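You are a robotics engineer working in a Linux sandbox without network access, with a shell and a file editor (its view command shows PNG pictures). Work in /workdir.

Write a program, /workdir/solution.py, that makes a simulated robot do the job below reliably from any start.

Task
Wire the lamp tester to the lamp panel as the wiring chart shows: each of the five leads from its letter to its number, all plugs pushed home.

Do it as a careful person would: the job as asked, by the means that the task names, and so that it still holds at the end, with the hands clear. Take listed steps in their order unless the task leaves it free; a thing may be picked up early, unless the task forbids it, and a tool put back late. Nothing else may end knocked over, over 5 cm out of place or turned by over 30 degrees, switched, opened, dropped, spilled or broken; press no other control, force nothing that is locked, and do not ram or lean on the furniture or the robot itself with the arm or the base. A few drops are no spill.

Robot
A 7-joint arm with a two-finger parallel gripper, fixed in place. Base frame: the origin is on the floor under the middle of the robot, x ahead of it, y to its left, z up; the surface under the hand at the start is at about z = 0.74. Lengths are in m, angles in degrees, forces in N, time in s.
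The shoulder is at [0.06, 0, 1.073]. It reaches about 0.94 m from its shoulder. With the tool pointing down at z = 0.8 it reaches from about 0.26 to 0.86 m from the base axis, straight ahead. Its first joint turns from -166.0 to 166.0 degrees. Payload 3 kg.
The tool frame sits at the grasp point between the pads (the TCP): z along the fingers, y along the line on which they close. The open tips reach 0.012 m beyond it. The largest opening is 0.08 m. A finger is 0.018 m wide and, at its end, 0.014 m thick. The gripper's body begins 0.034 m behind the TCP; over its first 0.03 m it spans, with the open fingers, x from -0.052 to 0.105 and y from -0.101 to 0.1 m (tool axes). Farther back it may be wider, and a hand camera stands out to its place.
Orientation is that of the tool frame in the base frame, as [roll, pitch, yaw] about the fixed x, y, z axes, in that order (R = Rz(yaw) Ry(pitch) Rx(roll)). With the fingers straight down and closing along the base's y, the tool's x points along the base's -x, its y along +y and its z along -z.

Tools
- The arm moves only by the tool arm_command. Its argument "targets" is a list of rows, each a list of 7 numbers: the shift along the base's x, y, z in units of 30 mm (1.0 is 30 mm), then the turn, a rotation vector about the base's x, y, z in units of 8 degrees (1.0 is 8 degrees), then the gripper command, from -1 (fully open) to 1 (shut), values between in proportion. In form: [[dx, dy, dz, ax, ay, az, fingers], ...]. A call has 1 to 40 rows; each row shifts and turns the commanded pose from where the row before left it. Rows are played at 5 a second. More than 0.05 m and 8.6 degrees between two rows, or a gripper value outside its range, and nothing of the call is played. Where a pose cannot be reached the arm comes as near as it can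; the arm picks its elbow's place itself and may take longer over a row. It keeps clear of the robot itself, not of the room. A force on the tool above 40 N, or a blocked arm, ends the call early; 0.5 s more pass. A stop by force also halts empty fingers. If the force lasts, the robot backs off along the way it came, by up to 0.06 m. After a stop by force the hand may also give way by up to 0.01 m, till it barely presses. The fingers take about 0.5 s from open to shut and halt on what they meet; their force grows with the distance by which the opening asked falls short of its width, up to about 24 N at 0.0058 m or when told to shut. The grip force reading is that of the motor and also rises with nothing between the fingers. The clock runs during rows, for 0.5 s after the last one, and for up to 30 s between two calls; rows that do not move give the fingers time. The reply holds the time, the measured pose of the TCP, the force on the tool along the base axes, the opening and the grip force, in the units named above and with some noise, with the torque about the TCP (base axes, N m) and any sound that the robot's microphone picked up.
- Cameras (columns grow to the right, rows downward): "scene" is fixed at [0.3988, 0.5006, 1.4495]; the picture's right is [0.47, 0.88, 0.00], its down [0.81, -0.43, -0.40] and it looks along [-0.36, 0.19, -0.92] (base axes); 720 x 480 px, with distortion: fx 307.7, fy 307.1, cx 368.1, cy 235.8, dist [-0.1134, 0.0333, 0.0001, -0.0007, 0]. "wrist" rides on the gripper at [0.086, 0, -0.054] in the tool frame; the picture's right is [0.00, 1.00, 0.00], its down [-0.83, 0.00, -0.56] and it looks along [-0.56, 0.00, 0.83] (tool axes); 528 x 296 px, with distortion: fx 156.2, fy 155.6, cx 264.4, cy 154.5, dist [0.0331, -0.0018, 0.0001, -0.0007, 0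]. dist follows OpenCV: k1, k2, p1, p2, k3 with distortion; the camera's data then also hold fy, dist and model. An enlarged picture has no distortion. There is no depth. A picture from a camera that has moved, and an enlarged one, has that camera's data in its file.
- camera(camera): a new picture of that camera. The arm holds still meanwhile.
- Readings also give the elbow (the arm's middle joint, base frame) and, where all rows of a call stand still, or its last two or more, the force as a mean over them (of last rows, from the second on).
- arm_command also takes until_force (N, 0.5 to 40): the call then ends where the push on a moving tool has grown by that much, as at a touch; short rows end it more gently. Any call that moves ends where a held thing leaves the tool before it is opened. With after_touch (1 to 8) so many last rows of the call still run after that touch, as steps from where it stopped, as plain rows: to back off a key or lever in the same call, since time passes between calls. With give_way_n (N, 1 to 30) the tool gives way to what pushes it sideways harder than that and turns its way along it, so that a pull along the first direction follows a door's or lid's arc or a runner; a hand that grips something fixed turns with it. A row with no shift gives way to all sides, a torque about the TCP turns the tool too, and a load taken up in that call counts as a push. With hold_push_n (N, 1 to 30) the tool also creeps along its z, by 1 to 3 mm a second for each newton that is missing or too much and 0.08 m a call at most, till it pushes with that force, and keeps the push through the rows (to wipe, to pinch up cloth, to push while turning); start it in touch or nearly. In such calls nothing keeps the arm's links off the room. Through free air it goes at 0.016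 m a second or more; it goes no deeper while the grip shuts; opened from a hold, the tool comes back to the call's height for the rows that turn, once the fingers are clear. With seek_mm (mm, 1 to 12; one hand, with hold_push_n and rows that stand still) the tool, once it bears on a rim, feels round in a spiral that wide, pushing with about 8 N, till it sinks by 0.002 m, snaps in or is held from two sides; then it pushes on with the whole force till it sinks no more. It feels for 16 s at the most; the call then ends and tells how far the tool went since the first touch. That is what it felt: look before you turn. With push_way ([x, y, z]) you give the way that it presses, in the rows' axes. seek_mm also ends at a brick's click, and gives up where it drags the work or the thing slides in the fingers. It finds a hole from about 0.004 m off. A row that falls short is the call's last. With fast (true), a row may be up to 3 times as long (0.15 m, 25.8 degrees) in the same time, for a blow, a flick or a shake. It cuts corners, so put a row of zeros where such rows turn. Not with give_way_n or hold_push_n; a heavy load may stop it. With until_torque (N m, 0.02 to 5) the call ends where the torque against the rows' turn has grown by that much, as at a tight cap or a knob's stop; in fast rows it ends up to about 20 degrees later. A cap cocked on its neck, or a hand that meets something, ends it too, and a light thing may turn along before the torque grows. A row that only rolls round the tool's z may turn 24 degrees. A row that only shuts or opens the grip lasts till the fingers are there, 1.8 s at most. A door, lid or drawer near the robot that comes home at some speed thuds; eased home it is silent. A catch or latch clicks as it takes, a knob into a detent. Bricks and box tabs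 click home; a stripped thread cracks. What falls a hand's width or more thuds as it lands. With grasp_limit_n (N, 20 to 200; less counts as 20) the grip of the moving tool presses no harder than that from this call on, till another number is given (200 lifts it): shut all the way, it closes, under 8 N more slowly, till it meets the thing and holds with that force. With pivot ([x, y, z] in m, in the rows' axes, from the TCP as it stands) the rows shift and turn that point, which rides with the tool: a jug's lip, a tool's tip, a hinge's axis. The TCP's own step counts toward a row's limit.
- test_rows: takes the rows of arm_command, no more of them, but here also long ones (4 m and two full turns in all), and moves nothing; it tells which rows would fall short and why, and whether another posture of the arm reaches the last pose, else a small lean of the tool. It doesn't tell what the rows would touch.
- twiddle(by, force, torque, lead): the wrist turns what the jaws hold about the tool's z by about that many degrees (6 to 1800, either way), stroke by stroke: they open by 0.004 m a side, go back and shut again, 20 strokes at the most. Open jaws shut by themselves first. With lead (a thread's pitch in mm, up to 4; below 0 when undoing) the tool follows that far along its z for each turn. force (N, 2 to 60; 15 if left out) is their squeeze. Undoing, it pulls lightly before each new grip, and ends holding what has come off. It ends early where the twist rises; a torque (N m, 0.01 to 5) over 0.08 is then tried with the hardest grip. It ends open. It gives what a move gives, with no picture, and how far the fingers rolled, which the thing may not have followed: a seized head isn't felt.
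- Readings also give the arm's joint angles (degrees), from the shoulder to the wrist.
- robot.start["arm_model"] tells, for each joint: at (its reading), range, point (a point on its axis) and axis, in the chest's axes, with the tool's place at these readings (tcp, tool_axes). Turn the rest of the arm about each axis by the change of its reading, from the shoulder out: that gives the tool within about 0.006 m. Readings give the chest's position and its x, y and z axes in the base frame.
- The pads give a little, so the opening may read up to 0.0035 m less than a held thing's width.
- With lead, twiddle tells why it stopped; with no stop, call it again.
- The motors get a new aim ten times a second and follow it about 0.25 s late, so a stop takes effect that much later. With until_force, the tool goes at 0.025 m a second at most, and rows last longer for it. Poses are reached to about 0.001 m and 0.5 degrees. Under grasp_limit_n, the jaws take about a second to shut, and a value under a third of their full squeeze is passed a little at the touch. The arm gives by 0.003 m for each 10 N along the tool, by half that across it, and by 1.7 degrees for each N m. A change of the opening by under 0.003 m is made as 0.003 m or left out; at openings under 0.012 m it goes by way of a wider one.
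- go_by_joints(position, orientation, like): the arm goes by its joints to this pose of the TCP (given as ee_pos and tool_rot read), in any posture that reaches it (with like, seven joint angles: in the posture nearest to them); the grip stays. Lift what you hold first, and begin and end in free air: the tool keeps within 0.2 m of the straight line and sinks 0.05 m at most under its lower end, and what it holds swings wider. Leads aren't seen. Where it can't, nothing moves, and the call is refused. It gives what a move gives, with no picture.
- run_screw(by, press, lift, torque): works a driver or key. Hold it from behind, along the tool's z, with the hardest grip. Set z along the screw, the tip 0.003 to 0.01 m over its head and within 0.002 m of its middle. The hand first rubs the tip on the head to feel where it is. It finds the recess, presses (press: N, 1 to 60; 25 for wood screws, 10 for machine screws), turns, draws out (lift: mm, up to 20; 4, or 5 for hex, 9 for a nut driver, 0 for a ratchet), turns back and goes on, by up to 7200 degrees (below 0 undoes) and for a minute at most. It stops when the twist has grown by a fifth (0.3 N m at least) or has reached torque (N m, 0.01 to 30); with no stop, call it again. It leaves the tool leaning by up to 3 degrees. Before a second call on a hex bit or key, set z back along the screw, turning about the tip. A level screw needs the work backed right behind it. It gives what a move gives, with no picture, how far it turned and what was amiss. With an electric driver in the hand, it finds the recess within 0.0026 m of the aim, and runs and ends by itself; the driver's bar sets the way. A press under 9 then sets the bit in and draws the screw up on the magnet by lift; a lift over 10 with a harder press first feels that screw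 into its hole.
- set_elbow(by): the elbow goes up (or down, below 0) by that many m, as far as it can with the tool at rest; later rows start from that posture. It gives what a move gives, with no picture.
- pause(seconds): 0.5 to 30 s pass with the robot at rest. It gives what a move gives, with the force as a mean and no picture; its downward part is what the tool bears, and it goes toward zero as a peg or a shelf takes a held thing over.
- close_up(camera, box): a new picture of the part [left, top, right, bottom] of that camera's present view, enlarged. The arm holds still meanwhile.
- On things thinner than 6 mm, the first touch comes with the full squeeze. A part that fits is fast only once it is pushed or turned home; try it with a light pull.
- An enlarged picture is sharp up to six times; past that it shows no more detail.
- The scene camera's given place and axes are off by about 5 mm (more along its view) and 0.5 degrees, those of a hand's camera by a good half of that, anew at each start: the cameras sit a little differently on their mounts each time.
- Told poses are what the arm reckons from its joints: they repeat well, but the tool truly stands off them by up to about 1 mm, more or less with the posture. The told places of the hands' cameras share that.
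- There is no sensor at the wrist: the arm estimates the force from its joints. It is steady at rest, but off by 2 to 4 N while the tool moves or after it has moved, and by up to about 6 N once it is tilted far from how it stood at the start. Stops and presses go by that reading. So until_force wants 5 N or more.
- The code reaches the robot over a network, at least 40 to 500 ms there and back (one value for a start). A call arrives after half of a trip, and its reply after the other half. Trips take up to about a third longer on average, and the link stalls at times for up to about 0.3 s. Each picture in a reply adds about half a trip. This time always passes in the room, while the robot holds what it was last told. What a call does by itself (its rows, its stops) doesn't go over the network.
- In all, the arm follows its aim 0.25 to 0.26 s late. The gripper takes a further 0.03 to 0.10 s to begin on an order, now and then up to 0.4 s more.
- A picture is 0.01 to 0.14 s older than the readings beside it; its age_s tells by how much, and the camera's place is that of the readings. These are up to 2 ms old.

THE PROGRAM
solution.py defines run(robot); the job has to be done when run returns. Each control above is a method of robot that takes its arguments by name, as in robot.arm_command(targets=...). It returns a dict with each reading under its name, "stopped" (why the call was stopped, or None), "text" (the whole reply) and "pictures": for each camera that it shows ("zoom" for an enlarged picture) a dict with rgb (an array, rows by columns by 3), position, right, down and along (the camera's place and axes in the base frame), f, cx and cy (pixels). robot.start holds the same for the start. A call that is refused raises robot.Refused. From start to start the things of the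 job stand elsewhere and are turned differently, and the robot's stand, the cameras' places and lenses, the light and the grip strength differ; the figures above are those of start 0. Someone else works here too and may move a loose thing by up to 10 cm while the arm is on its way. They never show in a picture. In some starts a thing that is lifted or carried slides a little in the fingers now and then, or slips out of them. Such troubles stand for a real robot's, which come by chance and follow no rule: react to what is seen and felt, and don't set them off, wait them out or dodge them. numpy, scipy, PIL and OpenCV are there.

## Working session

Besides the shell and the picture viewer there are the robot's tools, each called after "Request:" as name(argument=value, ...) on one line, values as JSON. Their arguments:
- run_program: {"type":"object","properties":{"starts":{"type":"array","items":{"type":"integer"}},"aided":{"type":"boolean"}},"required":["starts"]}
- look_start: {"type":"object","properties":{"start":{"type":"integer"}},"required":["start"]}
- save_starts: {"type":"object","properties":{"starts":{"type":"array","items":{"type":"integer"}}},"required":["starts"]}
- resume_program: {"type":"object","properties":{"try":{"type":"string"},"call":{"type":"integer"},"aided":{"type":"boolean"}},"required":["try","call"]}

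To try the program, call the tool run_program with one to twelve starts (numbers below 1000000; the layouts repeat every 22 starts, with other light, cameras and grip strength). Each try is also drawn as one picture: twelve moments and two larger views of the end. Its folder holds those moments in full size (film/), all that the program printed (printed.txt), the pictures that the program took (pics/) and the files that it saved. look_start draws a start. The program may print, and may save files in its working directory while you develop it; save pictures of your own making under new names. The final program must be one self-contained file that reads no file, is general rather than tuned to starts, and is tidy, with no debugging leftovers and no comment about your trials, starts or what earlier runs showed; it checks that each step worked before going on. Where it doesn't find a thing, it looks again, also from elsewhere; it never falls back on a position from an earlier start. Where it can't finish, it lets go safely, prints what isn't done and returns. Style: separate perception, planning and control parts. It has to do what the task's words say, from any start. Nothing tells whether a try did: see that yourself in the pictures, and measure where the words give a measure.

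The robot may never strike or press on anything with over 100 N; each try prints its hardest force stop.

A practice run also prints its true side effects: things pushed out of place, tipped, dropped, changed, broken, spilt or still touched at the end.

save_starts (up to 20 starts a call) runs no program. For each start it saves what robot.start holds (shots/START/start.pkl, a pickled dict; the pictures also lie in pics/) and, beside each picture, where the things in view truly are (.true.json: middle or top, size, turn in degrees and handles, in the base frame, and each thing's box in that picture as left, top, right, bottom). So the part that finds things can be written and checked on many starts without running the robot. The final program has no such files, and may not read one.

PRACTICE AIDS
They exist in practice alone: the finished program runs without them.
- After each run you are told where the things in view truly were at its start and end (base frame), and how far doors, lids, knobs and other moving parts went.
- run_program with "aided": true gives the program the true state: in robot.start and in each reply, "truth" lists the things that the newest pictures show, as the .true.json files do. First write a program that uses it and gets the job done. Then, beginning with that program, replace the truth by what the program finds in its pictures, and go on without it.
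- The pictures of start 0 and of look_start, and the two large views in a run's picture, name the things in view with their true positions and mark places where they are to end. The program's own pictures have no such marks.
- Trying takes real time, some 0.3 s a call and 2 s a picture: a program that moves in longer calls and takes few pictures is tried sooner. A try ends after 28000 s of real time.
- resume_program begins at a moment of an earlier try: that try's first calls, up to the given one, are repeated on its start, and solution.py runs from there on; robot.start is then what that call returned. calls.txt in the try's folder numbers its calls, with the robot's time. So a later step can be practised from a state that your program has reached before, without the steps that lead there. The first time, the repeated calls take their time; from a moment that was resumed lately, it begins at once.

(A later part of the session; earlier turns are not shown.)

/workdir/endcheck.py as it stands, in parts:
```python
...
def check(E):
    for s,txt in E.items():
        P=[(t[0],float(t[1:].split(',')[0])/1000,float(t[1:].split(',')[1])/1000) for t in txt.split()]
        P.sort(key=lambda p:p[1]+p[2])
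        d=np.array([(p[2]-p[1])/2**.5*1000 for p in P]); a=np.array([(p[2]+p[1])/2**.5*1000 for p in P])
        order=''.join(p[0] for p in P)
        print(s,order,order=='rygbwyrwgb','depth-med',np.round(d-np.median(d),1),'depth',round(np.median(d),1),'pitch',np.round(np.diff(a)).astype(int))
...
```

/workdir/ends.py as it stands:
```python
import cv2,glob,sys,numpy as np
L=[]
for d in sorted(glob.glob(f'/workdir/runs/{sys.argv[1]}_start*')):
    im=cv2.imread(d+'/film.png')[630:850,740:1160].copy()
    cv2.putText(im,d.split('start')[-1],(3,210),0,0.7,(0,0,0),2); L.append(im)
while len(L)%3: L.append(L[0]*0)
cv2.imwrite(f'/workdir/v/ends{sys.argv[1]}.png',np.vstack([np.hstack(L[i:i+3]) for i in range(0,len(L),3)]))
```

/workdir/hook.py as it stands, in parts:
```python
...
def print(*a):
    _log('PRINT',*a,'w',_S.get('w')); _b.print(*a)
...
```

Request:
run_program(starts=[332,333,334,335,336,337,338,339,340,341,342])

```text
start 332: the program ran to its end; ended at 696 s after 373 calls; force stops 0; side effects: none; picture: runs/055_start332/film.png
truly, at the start (base frame, m): green lead middle [0.267, 0.261, 0.742]; green plug middle [0.193, 0.363, 0.746], turned -154.0 degrees; green plug middle [0.232, 0.383, 0.746], turned -154.0 degrees; white lead middle [0.307, 0.425, 0.743]; white plug middle [0.188, 0.469, 0.746], turned -119.0 degrees; white plug middle [0.211, 0.505, 0.746], turned -123.0 degrees; red lead middle [0.356, 0.438, 0.743]; red plug middle [0.263, 0.526, 0.746], turned -140.0 degrees; red plug middle [0.299, 0.552, 0.746], turned -144.0 degrees; blue lead middle [0.451, 0.576, 0.743]; blue plug middle [0.335, 0.626, 0.746], turned -123.0 degrees; blue plug middle [0.359, 0.663, 0.746], turned -123.0 degrees; yellow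 lead middle [0.515, 0.637, 0.743]; yellow plug middle [0.422, 0.7, 0.746], turned -112.0 degrees; yellow plug middle [0.438, 0.741, 0.746], turned -112.0 degrees
truly, at the end (base frame, m): green lead middle [0.336, 0.532, 0.765]; green plug middle [0.357, 0.698, 0.78], turned -135.0 degrees; green plug middle [0.171, 0.511, 0.78], turned 45.0 degrees; white lead middle [0.359, 0.534, 0.761]; white plug middle [0.33, 0.671, 0.78], turned -135.0 degrees; white plug middle [0.224, 0.565, 0.78], turned 45.0 degrees; red lead middle [0.28, 0.478, 0.757]; red plug middle [0.303, 0.644, 0.78], turned -135.0 degrees; red plug middle [0.117, 0.457, 0.78], turned 45.0 degrees; blue lead middle [0.366, 0.56, 0.759]; blue plug middle [0.198, 0.538, 0.78], turned -134.0 degrees; blue plug middle [0.384, 0.725, 0.78], turned -135.0 degrees; yellow lead middle [0.282, 0.461, 0.761]; yellow plug middle [0.144, 0.484, 0.78], turned -135.0 degrees; yellow plug middle [0.277, 0.617, 0.78], turned -135.0 degrees; brake washer middle [0.559, 0.707, 0.744], turned 45.0 degrees
All five leads are plugged in as the chart shows.

start 333: the program ran to its end; ended at 693 s after 367 calls; force stops 0; side effects: none; picture: runs/055_start333/film.png
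truly, at the start (base frame, m): green lead middle [0.191, 0.461, 0.742]; green plug middle [0.106, 0.517, 0.746], turned -99.0 degrees; green plug middle [0.112, 0.561, 0.746], turned -99.0 degrees; white lead middle [0.27, 0.419, 0.743]; white plug middle [0.185, 0.513, 0.746], turned -148.0 degrees; white plug middle [0.222, 0.537, 0.746], turned -148.0 degrees; red lead middle [0.294, 0.541, 0.743]; red plug middle [0.179, 0.595, 0.746], turned -125.0 degrees; red plug middle [0.204, 0.631, 0.746], turned -125.0 degrees; blue lead middle [0.438, 0.521, 0.743]; blue plug middle [0.333, 0.593, 0.746], turned -134.0 degrees; blue plug middle [0.364, 0.624, 0.746], turned -134.0 degrees; yellow lead middle [0.502, 0.641, 0.743]; yellow plug middle [0.408, 0.705, 0.746], turned -113.0 degrees; yellow plug middle [0.425, 0.745, 0.746], turned -113.0 degrees
truly, at the end (base frame, m): green lead middle [0.261, 0.611, 0.773]; green plug middle [0.287, 0.769, 0.78], turned -134.0 degrees; green plug middle [0.1, 0.582, 0.78], turned 45.0 degrees; white lead middle [0.296, 0.611, 0.759]; white plug middle [0.154, 0.636, 0.78], turned -135.0 degrees; white plug middle [0.26, 0.742, 0.78], turned -134.0 degrees; red lead middle [0.208, 0.548, 0.758]; red plug middle [0.233, 0.715, 0.78], turned -135.0 degrees; red plug middle [0.046, 0.528, 0.78], turned 45.0 degrees; blue lead middle [0.294, 0.629, 0.759]; blue plug middle [0.127, 0.609, 0.78], turned -135.0 degrees; blue plug middle [0.314, 0.795, 0.78], turned -135.0 degrees; yellow lead middle [0.218, 0.543, 0.773]; yellow plug middle [0.206, 0.688, 0.78], turned -135.0 degrees; yellow plug middle [0.073, 0.555, 0.78], turned 45.0 degrees; brake washer middle [0.488, 0.778, 0.744], turned 45.0 degrees
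All five leads are plugged in as the chart shows.

start 334: the program ran to its end; ended at 681 s after 386 calls; force stops 0; side effects: none; picture: runs/055_start334/film.png
truly, at the start (base frame, m): green lead middle [0.284, 0.328, 0.742]; green plug middle [0.205, 0.427, 0.746], turned -151.0 degrees; green plug middle [0.243, 0.448, 0.746], turned -151.0 degrees; white lead middle [0.438, 0.376, 0.743]; white plug middle [0.327, 0.437, 0.746], turned -128.0 degrees; white plug middle [0.354, 0.471, 0.746], turned -128.0 degrees; red lead middle [0.414, 0.441, 0.743]; red plug middle [0.338, 0.543, 0.746], turned -153.0 degrees; red plug middle [0.378, 0.563, 0.746], turned -153.0 degrees; blue lead middle [0.521, 0.482, 0.743]; blue plug middle [0.426, 0.567, 0.746], turned -142.0 degrees; blue plug middle [0.461, 0.594, 0.746], turned -142.0 degrees; yellow lead middle [0.662, 0.538, 0.743]; yellow plug middle [0.54, 0.573, 0.746], turned -116.0 degrees; yellow plug middle [0.559, 0.612, 0.746], turned -116.0 degrees
truly, at the end (base frame, m): green lead middle [0.406, 0.531, 0.772]; green plug middle [0.428, 0.698, 0.78], turned -134.0 degrees; green plug middle [0.241, 0.511, 0.78], turned 45.0 degrees; white lead middle [0.436, 0.539, 0.76]; white plug middle [0.295, 0.565, 0.78], turned -135.0 degrees; white plug middle [0.401, 0.671, 0.78], turned -135.0 degrees; red lead middle [0.351, 0.478, 0.757]; red plug middle [0.374, 0.644, 0.78], turned -135.0 degrees; red plug middle [0.188, 0.457, 0.78], turned 46.0 degrees; blue lead middle [0.436, 0.56, 0.759]; blue plug middle [0.268, 0.538, 0.78], turned -135.0 degrees; blue plug middle [0.455, 0.725, 0.78], turned -135.0 degrees; yellow lead middle [0.359, 0.467, 0.762]; yellow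 plug middle [0.347, 0.617, 0.78], turned -135.0 degrees; yellow plug middle [0.214, 0.484, 0.78], turned 45.0 degrees; brake washer middle [0.629, 0.707, 0.744], turned 45.0 degrees
All five leads are plugged in as the chart shows.

start 335: the program ran to its end; ended at 738 s after 371 calls; force stops 0; side effects: none; picture: runs/055_start335/film.png
truly, at the start (base frame, m): green lead middle [0.309, 0.232, 0.743]; green plug middle [0.197, 0.291, 0.746], turned -128.0 degrees; green plug middle [0.224, 0.326, 0.746], turned -128.0 degrees; white lead middle [0.284, 0.33, 0.743]; white plug middle [0.165, 0.373, 0.746], turned -120.0 degrees; white plug middle [0.187, 0.411, 0.746], turned -120.0 degrees; red lead middle [0.375, 0.353, 0.743]; red plug middle [0.269, 0.423, 0.746], turned -133.0 degrees; red plug middle [0.299, 0.455, 0.746], turned -133.0 degrees; blue lead middle [0.404, 0.447, 0.743]; blue plug middle [0.295, 0.513, 0.746], turned -131.0 degrees; blue plug middle [0.324, 0.546, 0.746], turned -131.0 degrees; yellow lead middle [0.52, 0.537, 0.743]; yellow plug middle [0.42, 0.593, 0.746], turned -110.0 degrees; yellow plug middle [0.434, 0.634, 0.746], turned -110.0 degrees
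truly, at the end (base frame, m): green lead middle [0.335, 0.46, 0.77]; green plug middle [0.357, 0.627, 0.78], turned -135.0 degrees; green plug middle [0.171, 0.44, 0.78], turned 45.0 degrees; white lead middle [0.364, 0.466, 0.759]; white plug middle [0.224, 0.494, 0.78], turned -135.0 degrees; white plug middle [0.33, 0.6, 0.78], turned -135.0 degrees; red lead middle [0.284, 0.408, 0.759]; red plug middle [0.117, 0.387, 0.78], turned -135.0 degrees; red plug middle [0.303, 0.573, 0.78], turned -135.0 degrees; blue lead middle [0.361, 0.487, 0.761]; blue plug middle [0.384, 0.654, 0.78], turned -135.0 degrees; blue plug middle [0.197, 0.467, 0.78], turned 45.0 degrees; yellow lead middle [0.282, 0.39, 0.761]; yellow plug middle [0.144, 0.413, 0.78], turned -135.0 degrees; yellow plug middle [0.277, 0.546, 0.78], turned -135.0 degrees; brake washer middle [0.559, 0.636, 0.744], turned 45.0 degrees
All five leads are plugged in as the chart shows.

start 336: the program ran to its end; ended at 670 s after 388 calls; force stops 0; side effects: none; picture: runs/055_start336/film.png
truly, at the start (base frame, m): green lead middle [0.216, 0.296, 0.743]; green plug middle [0.121, 0.379, 0.746], turned -141.0 degrees; green plug middle [0.155, 0.407, 0.746], turned -141.0 degrees; white lead middle [0.232, 0.405, 0.743]; white plug middle [0.139, 0.491, 0.746], turned -143.0 degrees; white plug middle [0.173, 0.518, 0.746], turned -143.0 degrees; red lead middle [0.267, 0.464, 0.744]; red plug middle [0.172, 0.54, 0.746], turned 51.0 degrees; red plug middle [0.203, 0.574, 0.746], turned 33.0 degrees; blue lead middle [0.32, 0.518, 0.743]; blue plug middle [0.249, 0.623, 0.746], turned -150.0 degrees; blue plug middle [0.289, 0.641, 0.746], turned -156.0 degrees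; yellow lead middle [0.407, 0.575, 0.743]; yellow plug middle [0.332, 0.677, 0.746], turned -153.0 degrees; yellow plug middle [0.371, 0.696, 0.746], turned -153.0 degrees; guard film roll middle [0.583, 0.64, 0.755], turned 45.0 degrees
truly, at the end (base frame, m): green lead middle [0.268, 0.533, 0.77]; green plug middle [0.287, 0.698, 0.78], turned -135.0 degrees; green plug middle [0.1, 0.511, 0.78], turned 45.0 degrees; white lead middle [0.285, 0.53, 0.764]; white plug middle [0.26, 0.671, 0.78], turned -135.0 degrees; white plug middle [0.154, 0.565, 0.78], turned 45.0 degrees; red lead middle [0.211, 0.479, 0.758]; red plug middle [0.046, 0.457, 0.78], turned -135.0 degrees; red plug middle [0.233, 0.644, 0.78], turned 45.0 degrees; blue lead middle [0.286, 0.556, 0.769]; blue plug middle [0.314, 0.725, 0.78], turned -135.0 degrees; blue plug middle [0.127, 0.538, 0.78], turned 45.0 degrees; yellow lead middle [0.219, 0.469, 0.761]; yellow plug middle [0.206, 0.617, 0.78], turned -135.0 degrees; yellow plug middle [0.073, 0.484, 0.78], turned 45.0 degrees; brake washer middle [0.488, 0.707, 0.744], turned 45.0 degrees
All five leads are plugged in as the chart shows.

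start 337: the program ran to its end; ended at 667 s after 384 calls; force stops 0; side effects: none; picture: runs/055_start337/film.png
truly, at the start (base frame, m): green lead middle [0.288, 0.289, 0.743]; green plug middle [0.183, 0.36, 0.746], turned -134.0 degrees; green plug middle [0.214, 0.392, 0.746], turned -134.0 degrees; white lead middle [0.387, 0.286, 0.743]; white plug middle [0.286, 0.362, 0.746], turned -137.0 degrees; white plug middle [0.318, 0.392, 0.746], turned -137.0 degrees; red lead middle [0.352, 0.4, 0.744]; red plug middle [0.234, 0.439, 0.746], turned -116.0 degrees; red plug middle [0.253, 0.478, 0.746], turned -116.0 degrees; blue lead middle [0.498, 0.4, 0.743]; blue plug middle [0.409, 0.49, 0.746], turned -145.0 degrees; blue plug middle [0.445, 0.515, 0.746], turned -145.0 degrees; yellow lead middle [0.568, 0.599, 0.743]; yellow plug middle [0.467, 0.646, 0.746], turned -102.0 degrees; yellow plug middle [0.476, 0.689, 0.746], turned -102.0 degrees
truly, at the end (base frame, m): green lead middle [0.37, 0.496, 0.763]; green plug middle [0.393, 0.662, 0.78], turned -135.0 degrees; green plug middle [0.206, 0.476, 0.78], turned 46.0 degrees; white lead middle [0.393, 0.498, 0.76]; white plug middle [0.366, 0.636, 0.78], turned -135.0 degrees; white plug middle [0.26, 0.529, 0.78], turned 45.0 degrees; red lead middle [0.32, 0.443, 0.762]; red plug middle [0.339, 0.609, 0.78], turned 45.0 degrees; red plug middle [0.152, 0.422, 0.78], turned 45.0 degrees; blue lead middle [0.4, 0.524, 0.759]; blue plug middle [0.233, 0.503, 0.78], turned -134.0 degrees; blue plug middle [0.42, 0.689, 0.78], turned -135.0 degrees; yellow lead middle [0.315, 0.425, 0.76]; yellow plug middle [0.179, 0.449, 0.78], turned -135.0 degrees; yellow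 plug middle [0.312, 0.582, 0.78], turned -135.0 degrees; brake washer middle [0.594, 0.672, 0.744], turned 45.0 degrees
All five leads are plugged in as the chart shows.

start 338: the program ran to its end; ended at 738 s after 360 calls; force stops 0; side effects: none; picture: runs/055_start338/film.png
truly, at the start (base frame, m): green lead middle [0.28, 0.397, 0.743]; green plug middle [0.155, 0.42, 0.746], turned -111.0 degrees; green plug middle [0.17, 0.46, 0.746], turned -108.0 degrees; white lead middle [0.301, 0.395, 0.745]; white plug middle [0.213, 0.485, 0.746], turned -142.0 degrees; white plug middle [0.249, 0.51, 0.746], turned -144.0 degrees; red lead middle [0.333, 0.334, 0.745]; red plug middle [0.238, 0.418, 0.746], turned -151.0 degrees; red plug middle [0.277, 0.448, 0.746], turned -139.0 degrees; blue lead middle [0.485, 0.537, 0.743]; blue plug middle [0.366, 0.58, 0.746], turned -119.0 degrees; blue plug middle [0.387, 0.618, 0.746], turned -119.0 degrees; yellow lead middle [0.499, 0.663, 0.742]; yellow plug middle [0.382, 0.691, 0.746], turned -115.0 degrees; yellow plug middle [0.4, 0.731, 0.746], turned -115.0 degrees; wiring chart middle [0.035, 0.828, 0.873], turned 39.0 degrees
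truly, at the end (base frame, m): green lead middle [0.289, 0.567, 0.758]; green plug middle [0.322, 0.733, 0.78], turned -135.0 degrees; green plug middle [0.136, 0.546, 0.78], turned 45.0 degrees; white lead middle [0.296, 0.563, 0.758]; white plug middle [0.189, 0.6, 0.78], turned -135.0 degrees; white plug middle [0.295, 0.706, 0.78], turned 45.0 degrees; red lead middle [0.254, 0.52, 0.758]; red plug middle [0.081, 0.493, 0.78], turned -135.0 degrees; red plug middle [0.268, 0.679, 0.78], turned -135.0 degrees; blue lead middle [0.331, 0.593, 0.769]; blue plug middle [0.162, 0.573, 0.78], turned -134.0 degrees; blue plug middle [0.349, 0.76, 0.78], turned -134.0 degrees; yellow lead middle [0.242, 0.497, 0.765]; yellow plug middle [0.241, 0.653, 0.78], turned -135.0 degrees; yellow plug middle [0.108, 0.52, 0.78], turned 45.0 degrees; brake washer middle [0.523, 0.743, 0.744], turned 45.0 degrees
All five leads are plugged in as the chart shows.

start 339: the program ran to its end; ended at 754 s after 363 calls; force stops 0; side effects: none; picture: runs/055_start339/film.png
truly, at the start (base frame, m): green lead middle [0.269, 0.252, 0.743]; green plug middle [0.163, 0.322, 0.746], turned -133.0 degrees; green plug middle [0.193, 0.354, 0.746], turned -133.0 degrees; white lead middle [0.333, 0.371, 0.744]; white plug middle [0.214, 0.411, 0.746], turned -115.0 degrees; white plug middle [0.234, 0.451, 0.746], turned -121.0 degrees; red lead middle [0.409, 0.334, 0.744]; red plug middle [0.317, 0.418, 0.746], turned -151.0 degrees; red plug middle [0.353, 0.451, 0.746], turned -146.0 degrees; blue lead middle [0.365, 0.415, 0.743]; blue plug middle [0.279, 0.509, 0.746], turned -144.0 degrees; blue plug middle [0.317, 0.532, 0.746], turned -146.0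 degrees; yellow lead middle [0.525, 0.392, 0.743]; yellow plug middle [0.468, 0.505, 0.746], turned -163.0 degrees; yellow plug middle [0.51, 0.518, 0.746], turned -163.0 degrees
truly, at the end (base frame, m): green lead middle [0.336, 0.461, 0.773]; green plug middle [0.357, 0.627, 0.78], turned -135.0 degrees; green plug middle [0.171, 0.44, 0.78], turned 45.0 degrees; white lead middle [0.359, 0.462, 0.761]; white plug middle [0.33, 0.6, 0.78], turned -135.0 degrees; white plug middle [0.224, 0.494, 0.78], turned 44.0 degrees; red lead middle [0.275, 0.401, 0.762]; red plug middle [0.117, 0.387, 0.78], turned -135.0 degrees; red plug middle [0.304, 0.573, 0.78], turned -135.0 degrees; blue lead middle [0.36, 0.488, 0.757]; blue plug middle [0.384, 0.654, 0.78], turned -135.0 degrees; blue plug middle [0.198, 0.467, 0.78], turned 45.0 degrees; yellow lead middle [0.291, 0.4, 0.767]; yellow plug middle [0.277, 0.546, 0.78], turned -135.0 degrees; yellow plug middle [0.144, 0.414, 0.78], turned 45.0 degrees; brake washer middle [0.559, 0.636, 0.744], turned 45.0 degrees
All five leads are plugged in as the chart shows.

start 340: the program ran to its end; ended at 703 s after 376 calls; force stops 0; side effects: none; picture: runs/055_start340/film.png
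truly, at the start (base frame, m): green lead middle [0.364, 0.305, 0.743]; green plug middle [0.266, 0.385, 0.746], turned -139.0 degrees; green plug middle [0.299, 0.414, 0.746], turned -139.0 degrees; white lead middle [0.409, 0.39, 0.743]; white plug middle [0.307, 0.455, 0.746], turned -123.0 degrees; white plug middle [0.331, 0.492, 0.746], turned -123.0 degrees; red lead middle [0.565, 0.382, 0.743]; red plug middle [0.444, 0.419, 0.746], turned -117.0 degrees; red plug middle [0.464, 0.458, 0.746], turned -117.0 degrees; blue lead middle [0.579, 0.494, 0.743]; blue plug middle [0.463, 0.545, 0.746], turned -123.0 degrees; blue plug middle [0.486, 0.582, 0.746], turned -123.0 degrees; yellow lead middle [0.642, 0.46, 0.744]; yellow plug middle [0.566, 0.561, 0.746], turned -152.0 degrees; yellow plug middle [0.605, 0.582, 0.746], turned -152.0 degrees
truly, at the end (base frame, m): green lead middle [0.442, 0.497, 0.773]; green plug middle [0.463, 0.663, 0.78], turned -135.0 degrees; green plug middle [0.277, 0.476, 0.78], turned 45.0 degrees; white lead middle [0.459, 0.495, 0.767]; white plug middle [0.436, 0.636, 0.78], turned -135.0 degrees; white plug middle [0.33, 0.53, 0.78], turned 45.0 degrees; red lead middle [0.389, 0.447, 0.759]; red plug middle [0.41, 0.609, 0.78], turned -135.0 degrees; red plug middle [0.223, 0.422, 0.78], turned 45.0 degrees; blue lead middle [0.468, 0.524, 0.757]; blue plug middle [0.49, 0.689, 0.78], turned -135.0 degrees; blue plug middle [0.304, 0.503, 0.78], turned 45.0 degrees; yellow lead middle [0.4, 0.436, 0.762]; yellow plug middle [0.25, 0.449, 0.78], turned -134.0 degrees; yellow plug middle [0.383, 0.582, 0.78], turned -135.0 degrees; brake washer middle [0.665, 0.672, 0.744], turned 45.0 degrees
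All five leads are plugged in as the chart shows.

start 341: the program ran to its end; ended at 749 s after 360 calls; force stops 0; side effects: none; picture: runs/055_start341/film.png
truly, at the start (base frame, m): green lead middle [0.239, 0.334, 0.743]; green plug middle [0.143, 0.417, 0.746], turned -141.0 degrees; green plug middle [0.177, 0.445, 0.746], turned -141.0 degrees; white lead middle [0.345, 0.4, 0.743]; white plug middle [0.228, 0.447, 0.746], turned -122.0 degrees; white plug middle [0.251, 0.485, 0.746], turned -122.0 degrees; red lead middle [0.37, 0.522, 0.743]; red plug middle [0.251, 0.566, 0.746], turned -120.0 degrees; red plug middle [0.273, 0.604, 0.746], turned -120.0 degrees; blue lead middle [0.499, 0.572, 0.743]; blue plug middle [0.372, 0.574, 0.746], turned -101.0 degrees; blue plug middle [0.38, 0.617, 0.746], turned -101.0 degrees; yellow lead middle [0.432, 0.612, 0.743]; yellow plug middle [0.314, 0.656, 0.746], turned -124.0 degrees; yellow plug middle [0.338, 0.693, 0.746], turned -124.0 degrees
truly, at the end (base frame, m): green lead middle [0.3, 0.567, 0.773]; green plug middle [0.322, 0.733, 0.78], turned -135.0 degrees; green plug middle [0.135, 0.546, 0.78], turned 45.0 degrees; white lead middle [0.329, 0.573, 0.76]; white plug middle [0.189, 0.6, 0.78], turned -135.0 degrees; white plug middle [0.295, 0.706, 0.78], turned -135.0 degrees; red lead middle [0.245, 0.514, 0.761]; red plug middle [0.268, 0.679, 0.78], turned -135.0 degrees; red plug middle [0.082, 0.493, 0.78], turned 25.0 degrees; blue lead middle [0.331, 0.595, 0.761]; blue plug middle [0.162, 0.573, 0.78], turned -135.0 degrees; blue plug middle [0.349, 0.76, 0.78], turned -134.0 degrees; yellow lead middle [0.257, 0.506, 0.758]; yellow plug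 middle [0.108, 0.52, 0.78], turned -135.0 degrees; yellow plug middle [0.241, 0.652, 0.78], turned -135.0 degrees; brake washer middle [0.523, 0.742, 0.744], turned 45.0 degrees
All five leads are plugged in as the chart shows.

start 342: the program ran to its end; ended at 727 s after 400 calls; force stops 0; side effects: none; picture: runs/055_start342/film.png
truly, at the start (base frame, m): green lead middle [0.251, 0.303, 0.743]; green plug middle [0.165, 0.396, 0.746], turned -147.0 degrees; green plug middle [0.202, 0.42, 0.746], turned -147.0 degrees; white lead middle [0.359, 0.344, 0.743]; white plug middle [0.256, 0.417, 0.746], turned -136.0 degrees; white plug middle [0.288, 0.448, 0.746], turned -136.0 degrees; red lead middle [0.346, 0.457, 0.743]; red plug middle [0.249, 0.545, 0.746], turned -161.0 degrees; red plug middle [0.291, 0.559, 0.746], turned -161.0 degrees; blue lead middle [0.418, 0.489, 0.743]; blue plug middle [0.33, 0.581, 0.746], turned -144.0 degrees; blue plug middle [0.367, 0.603, 0.746], turned -154.0 degrees; yellow lead middle [0.46, 0.511, 0.743]; yellow plug middle [0.413, 0.628, 0.746], turned -165.0 degrees; yellow plug middle [0.456, 0.638, 0.746], turned -168.0 degrees
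truly, at the end (base frame, m): green lead middle [0.337, 0.532, 0.769]; green plug middle [0.357, 0.698, 0.78], turned -135.0 degrees; green plug middle [0.171, 0.511, 0.78], turned 46.0 degrees; white lead middle [0.359, 0.534, 0.762]; white plug middle [0.33, 0.671, 0.78], turned -135.0 degrees; white plug middle [0.224, 0.565, 0.78], turned 45.0 degrees; red lead middle [0.283, 0.478, 0.761]; red plug middle [0.117, 0.457, 0.78], turned -135.0 degrees; red plug middle [0.303, 0.644, 0.78], turned -135.0 degrees; blue lead middle [0.364, 0.559, 0.759]; blue plug middle [0.197, 0.538, 0.78], turned -135.0 degrees; blue plug middle [0.384, 0.725, 0.78], turned -135.0 degrees; yellow lead middle [0.287, 0.465, 0.762]; yellow plug middle [0.144, 0.484, 0.78], turned -135.0 degrees; yellow plug middle [0.277, 0.617, 0.78], turned -135.0 degrees; brake washer middle [0.558, 0.707, 0.744], turned 45.0 degrees
All five leads are plugged in as the chart shows.
```

```bash
cd /workdir; cat > t37.py <<'E'
from endcheck import check
check({
332:"g357,698 g171,511 w330,671 w224,565 r303,644 r117,457 b198,538 b384,725 y144,484 y277,617",
333:"g287,769 g100,582 w154,636 w260,742 r233,715 r46,528 b127,609 b314,795 y206,688 y73,555",
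334:"g428,698 g241,511 w295,565 w401,671 r374,644 r188,457 b268,538 b455,725 y347,617 y214,484",
335:"g357,627 g171,440 w224,494 w330,600 r117,387 r303,573 b384,654 b197,467 y144,413 y277,546",
336:"g287,698 g100,511 w260,671 w154,565 r46,457 r233,644 b314,725 b127,538 y206,617 y73,484",
337:"g393,662 g206,476 w366,636 w260,529 r339,609 r152,422 b233,503 b420,689 y179,449 y312,582",
338:"g322,733 g136,546 w189,600 w295,706 r81,493 r268,679 b162,573 b349,760 y241,653 y108,520",
339:"g357,627 g171,440 w330,600 w224,494 r117,387 r304,573 b384,654 b198,467 y277,546 y144,414",
340:"g463,663 g277,476 w436,636 w330,530 r410,609 r223,422 b490,689 b304,503 y250,449 y383,582",
341:"g322,733 g135,546 w189,600 w295,706 r268,679 r82,493 b162,573 b349,760 y108,520 y241,652",
342:"g357,698 g171,511 w330,671 w224,565 r303,644 r117,457 b197,538 b384,725 y144,484 y277,617"})
E
python3 t37.py; python3 ends.py 055; for d in runs/055_start*; do echo $d; cat $d/printed.txt; done; ls runs/055_start341 runs/055_start341/film; ls runs/055_start341/pics | tail -20
```

```text
332 rygbwyrwgb True depth-med [-0.4 -0.4 -0.4 -0.4  0.4 -0.4  0.4  0.4  0.4  0.4] depth 240.8 pitch [38 38 38 37 74 37 38 38 38]
333 rygbwyrwgb True depth-med [ 0.   0.   0.   0.   0.   0.   0.   0.   0.  -0.7] depth 340.8 pitch [38 38 38 38 74 38 38 38 37]
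334 rygbwyrwgb True depth-med [-0.7  0.   0.   0.  -0.   0.   0.   0.  -0.  -0. ] depth 190.9 pitch [37 38 38 38 74 38 38 38 38]
335 rygbwyrwgb True depth-med [ 0.  -0.7 -0.7  0.   0.  -0.7  0.   0.   0.   0. ] depth 190.9 pitch [37 38 37 38 74 37 38 38 38]
336 rygbwyrwgb True depth-med [ 0. -0.  0.  0. -0.  0.  0.  0. -0. -0.] depth 290.6 pitch [38 38 38 38 74 38 38 38 38]
337 rygbwyrwgb True depth-med [ 0.   0.   0.   0.  -0.7  0.   0.   0.  -0.7 -0.7] depth 190.9 pitch [38 38 38 37 74 38 38 37 38]
338 rygbwyrwgb True depth-med [ 0.7  0.7 -0.7  0.   0.   0.7  0.   0.   0.   0. ] depth 290.6 pitch [38 38 37 38 74 37 38 38 38]
339 rygbwyrwgb True depth-med [ 0.   0.  -0.7 -0.7  0.  -0.7 -0.7  0.   0.   0. ] depth 190.9 pitch [38 37 38 37 74 38 37 38 38]
340 rygbwyrwgb True depth-med [-0.   0.  -0.   0.   0.7 -0.   0.   0.7  0.7 -0. ] depth 140.7 pitch [38 38 38 37 74 38 37 38 37]
341 rygbwyrwgb True depth-med [0.  0.7 0.  0.  0.  0.  0.  0.  0.  0. ] depth 290.6 pitch [37 37 38 38 74 38 38 38 38]
342 rygbwyrwgb True depth-med [-0.7 -0.7 -0.7  0.   0.  -0.7  0.   0.   0.   0. ] depth 241.1 pitch [38 38 37 38 74 37 38 38 38]
runs/055_start332
All five leads are plugged in as the chart shows.
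runs/055_start333
All five leads are plugged in as the chart shows.
runs/055_start334
All five leads are plugged in as the chart shows.
runs/055_start335
All five leads are plugged in as the chart shows.
runs/055_start336
All five leads are plugged in as the chart shows.
runs/055_start337
All five leads are plugged in as the chart shows.
runs/055_start338
All five leads are plugged in as the chart shows.
runs/055_start339
All five leads are plugged in as the chart shows.
runs/055_start340
All five leads are plugged in as the chart shows.
runs/055_start341
All five leads are plugged in as the chart shows.
runs/055_start342
All five leads are plugged in as the chart shows.
runs/055_start341:
calls.txt
film
film.png
pics
printed.txt
solution.py

runs/055_start341/film:
00_0s.png
01_24s.png
02_50s.png
03_103s.png
04_140s.png
05_178s.png
06_231s.png
07_286s.png
08_356s.png
09_510s.png
10_629s.png
11_749s.png
378_zoom.json
378_zoom.png
381_zoom.json
381_zoom.png
384_zoom.json
384_zoom.png
387_zoom.json
387_zoom.png
390_zoom.json
390_zoom.png
393_zoom.json
393_zoom.png
396_zoom.json
396_zoom.png
400_zoom.json
400_zoom.png
403_zoom.json
403_zoom.png
406_zoom.json
406_zoom.png
```

View /workdir/v/ends055.png

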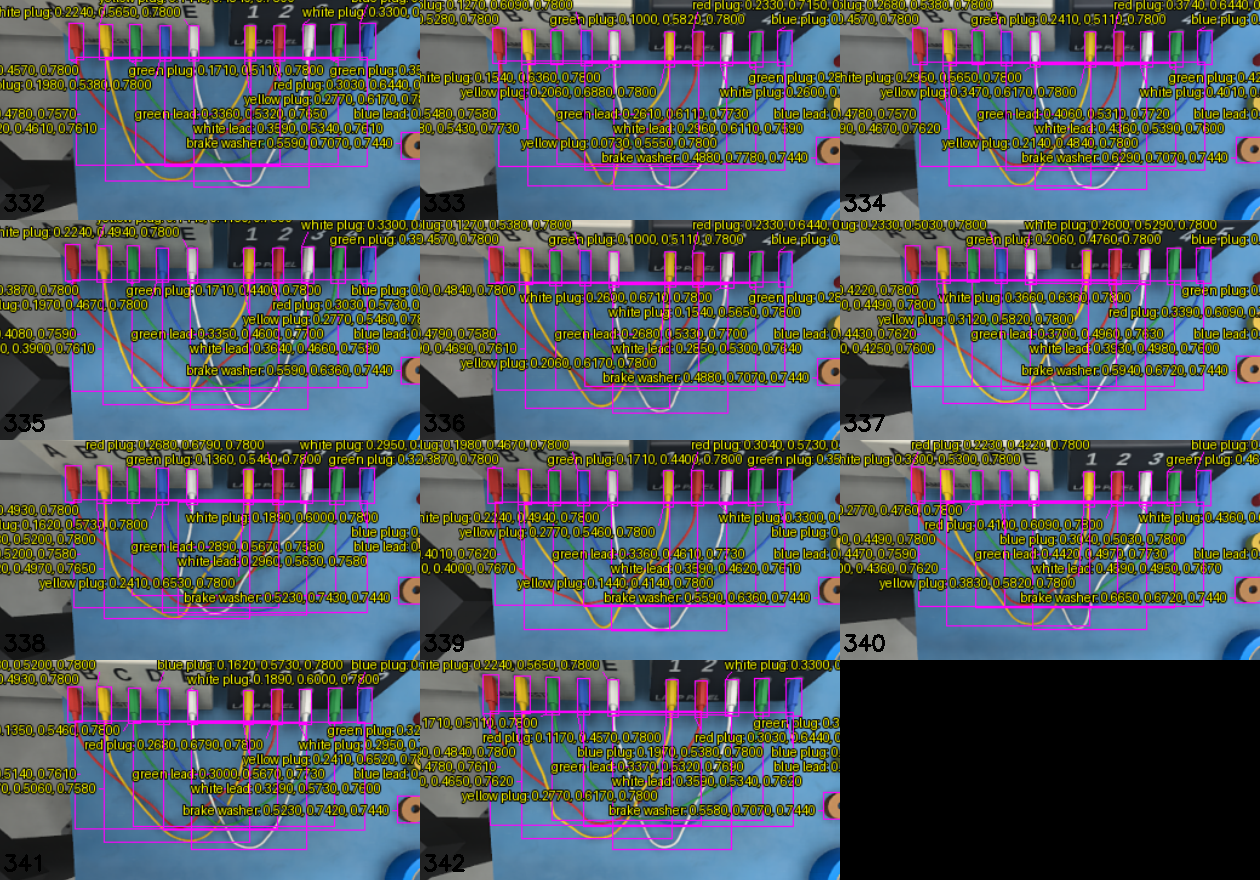

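```bash
cd /workdir; python3 - <<'E'
import cv2,glob,numpy as np
fs=sorted(glob.glob('runs/055_start341/pics/*_zoom.png'))[-10:]
L=[cv2.resize(cv2.imread(f),(300,300*cv2.imread(f).shape[0]//cv2.imread(f).shape[1])) for f in fs]
h=max(i.shape[0] for i in L)
L=[np.pad(i,((0,h-i.shape[0]),(0,0),(0,0))) for i in L]
cv2.imwrite('v/insp341.png',np.vstack([np.hstack(L[:5]),np.hstack(L[5:])]))
E
sed -n 85,100p runs/054_start327/calls.txt | cut -c1-260; cat runs/054_start327/printed.txt
```

```text
85 151.0 s arm_command
86 151.8 s arm_command
87 151.9 s close_up
88 158.5 s arm_command
89 159.3 s arm_command
90 159.4 s close_up
91 161.4 s test_rows
92 163.2 s arm_command
93 164.2 s arm_command
94 166.3 s arm_command
95 167.3 s arm_command
96 168.1 s arm_command
97 168.2 s close_up
98 173.7 s arm_command
99 189.2 s arm_command
100 193.2 s arm_command
All five leads are plugged in as the chart shows.
```

View /workdir/v/insp341.png

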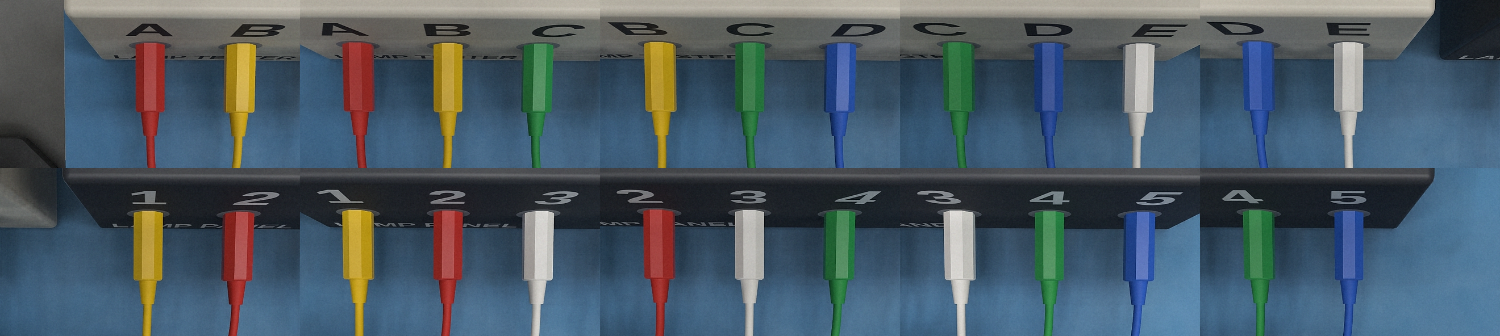

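```bash
cd /workdir; cp solution.py final_055.py; cat > solution.py <<'E'
def run(robot):
    print(robot.start["text"])
    print("stopped:", robot.start.get("stopped"))
    robot.camera(camera="wrist")
    robot.close_up(camera="wrist", box=[176, 60, 352, 200])
E
```

```text
(no output)
```

Request:
resume_program(try="054_start327", call=94)

```text
start 327: the program ran to its end; ended at 167 s after 2 calls; force stops 1, the hardest at 40 N; side effects: none; picture: runs/056_start327/film.png
truly, at the start (base frame, m): green lead middle [0.288, 0.278, 0.743]; green plug middle [0.168, 0.32, 0.746], turned -119.0 degrees; green plug middle [0.19, 0.358, 0.746], turned -119.0 degrees; white lead middle [0.267, 0.372, 0.743]; white plug middle [0.153, 0.428, 0.746], turned -126.0 degrees; white plug middle [0.179, 0.463, 0.746], turned -126.0 degrees; red lead middle [0.364, 0.311, 0.743]; red plug middle [0.259, 0.382, 0.746], turned -134.0 degrees; red plug middle [0.29, 0.414, 0.746], turned -134.0 degrees; blue lead middle [0.381, 0.49, 0.743]; blue plug middle [0.277, 0.563, 0.746], turned -135.0 degrees; blue plug middle [0.308, 0.594, 0.746], turned -135.0 degrees; yellow lead middle [0.501, 0.522, 0.743]; yellow plug middle [0.419, 0.619, 0.746], turned -150.0 degrees; yellow plug middle [0.457, 0.641, 0.746], turned -150.0 degrees
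truly, at the end (base frame, m): green lead middle [0.288, 0.278, 0.743]; green plug middle [0.168, 0.32, 0.746], turned -119.0 degrees; green plug middle [0.19, 0.358, 0.746], turned -119.0 degrees; white lead middle [0.267, 0.372, 0.743]; white plug middle [0.153, 0.428, 0.746], turned -126.0 degrees; white plug middle [0.179, 0.463, 0.746], turned -126.0 degrees; red lead middle [0.364, 0.311, 0.743]; red plug middle [0.259, 0.382, 0.746], turned -134.0 degrees; red plug middle [0.29, 0.414, 0.746], turned -134.0 degrees; blue lead middle [0.325, 0.523, 0.759]; blue plug middle [0.349, 0.689, 0.78], turned -135.0 degrees; blue plug middle [0.162, 0.503, 0.78], turned 45.0 degrees; yellow lead middle [0.501, 0.522, 0.743]; yellow plug middle [0.419, 0.619, 0.746], turned -150.0 degrees; yellow plug middle [0.457, 0.641, 0.746], turned -150.0 degrees; wiring chart middle [0.017, 0.753, 0.873], turned 43.0 degrees
clock: 166.3
ee_pos: [0.157, 0.425, 0.7555]
tool_rot: [180.0, -29.1, 144.2]
ft_force: [-1.7, -0.4, -2.4]
ft_torque: [0.15, -0.09, 0.01]
width: 0.02
grasp_force: 0.0
joint angles: [38.1, 30.1, 35.6, 142.7, 68.9, 12.0, 36.9]
elbow: [0.2, 0.171, 1.3129]
joints allow a turn about the tool's z of: [80.0, -350.0]
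chest position: [0.0001, -0.0001, 1.0732]
chest axes: [[1.0, 0.0, 0.0], [0.0, 1.0, 0.0], [0.0, 0.0, 1.0]]
stops so far: 1, the hardest at 40 N
stopped in row 6: the force on the tool passed its limit at 40 N (the readings are from after the stop); the commanded pose is now the measured one
stopped: stopped in row 6: the force on the tool passed its limit at 40 N (the readings are from after the stop); the commanded pose is now the measured one
```

```bash
cd /workdir; cp final_055.py solution.py; md5sum solution.py; ls -d runs/056*; ls runs/056*/pics | tail
```

```text
fb237eadd932db9b8270f387ccb72114  solution.py
runs/056_start327
117_wrist.json
117_wrist.png
118_zoom.json
118_zoom.png
```

View /workdir/runs/056_start327/pics/118_zoom.png

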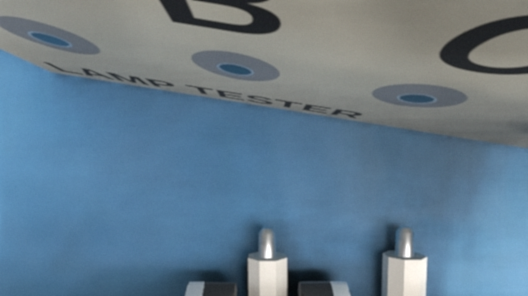

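```bash
cd /workdir; md5sum solution.py final_055.py; python3 lint.py 2>&1 | tail -5; grep -n "open(\|imwrite\|np.save\|pickle\|truth\|sleep" solution.py; grep -n "#" solution.py | wc -l; grep -n -i "start [0-9]\|trial\|earlier run\|debug" solution.py; sed -n 1,40p solution.py
```

```text
fb237eadd932db9b8270f387ccb72114  solution.py
fb237eadd932db9b8270f387ccb72114  final_055.py
never read: ['_', '__init__']
undefined: set()
2082 lines
38
410:        mount, trials = unpack(terms)
411:        heights = [box.centre[2] - BENCH_Z - SOCKET_HEIGHT for box in trials]
414:            local = camera_frame(picture, mount).local([trials[number].socket(i) - shift for i in pixels])
710:        def best(trials):
711:            scores = likeness(np.array([t[0] for t in trials]), np.array([t[1] for t in trials]))
712:            return Plug(colour, *trials[int(scores.argmax())], float(scores.max()))
825:    def pixels(self, trials):
826:        turns = Rotation.from_euler("zy", trials[:, [4, 3]] * [1.0, -1.0], degrees=True).as_matrix()
827:        return self.view.pixels(self.expected.at(self.points @ turns.transpose(0, 2, 1) + trials[:, None, :3]))
857:            def misses(trial):
858:                across = ((self.pixels(trial[None])[0] - edges) * self.normals).sum(1)
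859:                return np.concatenate([weights * across / 0.3, trial / spans])
867:        trials = np.reshape(np.meshgrid(*[np.arange(-count, count + 1) for count in counts]), (5, -1)).T * self.GRAIN
868:        trials = trials[np.argsort(-self.strength(self.pixels(trials), 0.0003).mean(1))]
870:        while len(trials) and len(fits) < 7:
871:            fits.append(self.refine(trials[0], spans))
872:            trials = trials[(np.abs(trials - trials[0]) > self.GRAIN * [1.1, 9.0, 1.1, 1.1, 9.0]).any(1)]
"""Wire the lamp tester to the lamp panel as the wiring chart shows.

The hand camera finds the two boxes, measures their sockets and reads the chart. Then each lead is
lifted clear of the others and laid back on top of them, and its plugs are pushed into the panel
and the tester. The job is done when a last look shows all ten plugs home.

The file has four parts: the shapes of the things, perception, planning and control.
Lengths are in metres and angles in degrees, in the base frame unless told otherwise.
"""
import re
from dataclasses import dataclass, replace
from functools import cache
from itertools import combinations, islice, permutations, product

import cv2
import numpy as np
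from scipy import ndimage
from scipy.optimize import least_squares
from scipy.spatial.transform import Rotation


# ======================================================================================
# Shapes of the things
# ======================================================================================

UP = np.array([0.0, 0.0, 1.0])
BENCH_Z = 0.74

# A box has a row of five sockets in its front. The panel has a lamp on its top for each of them.
BOX_LENGTH, BOX_DEPTH, BOX_HEIGHT = 0.204, 0.078, 0.086
SOCKET_PITCH, SOCKET_HEIGHT, RING_RADIUS = 0.038, 0.040, 0.009
SOCKET_OFFSETS = SOCKET_PITCH * np.arange(-2, 3)
LAMP_WIDTH, LAMP_LENGTH, LAMP_HEIGHT = 0.013, 0.060, 0.088

# A plug is measured from the middle of its body: the pin lies ahead and the cord's boot behind.
PLUG_RADIUS, BODY_HALF = 0.006, 0.014
PIN_RADIUS, PIN_END, BOOT_END = 0.0026, 0.024, -0.024
CORD_RADIUS, LEAD_LENGTH = 0.0016, 0.478
COLOURS = ("red", "yellow", "green", "blue", "white")
```

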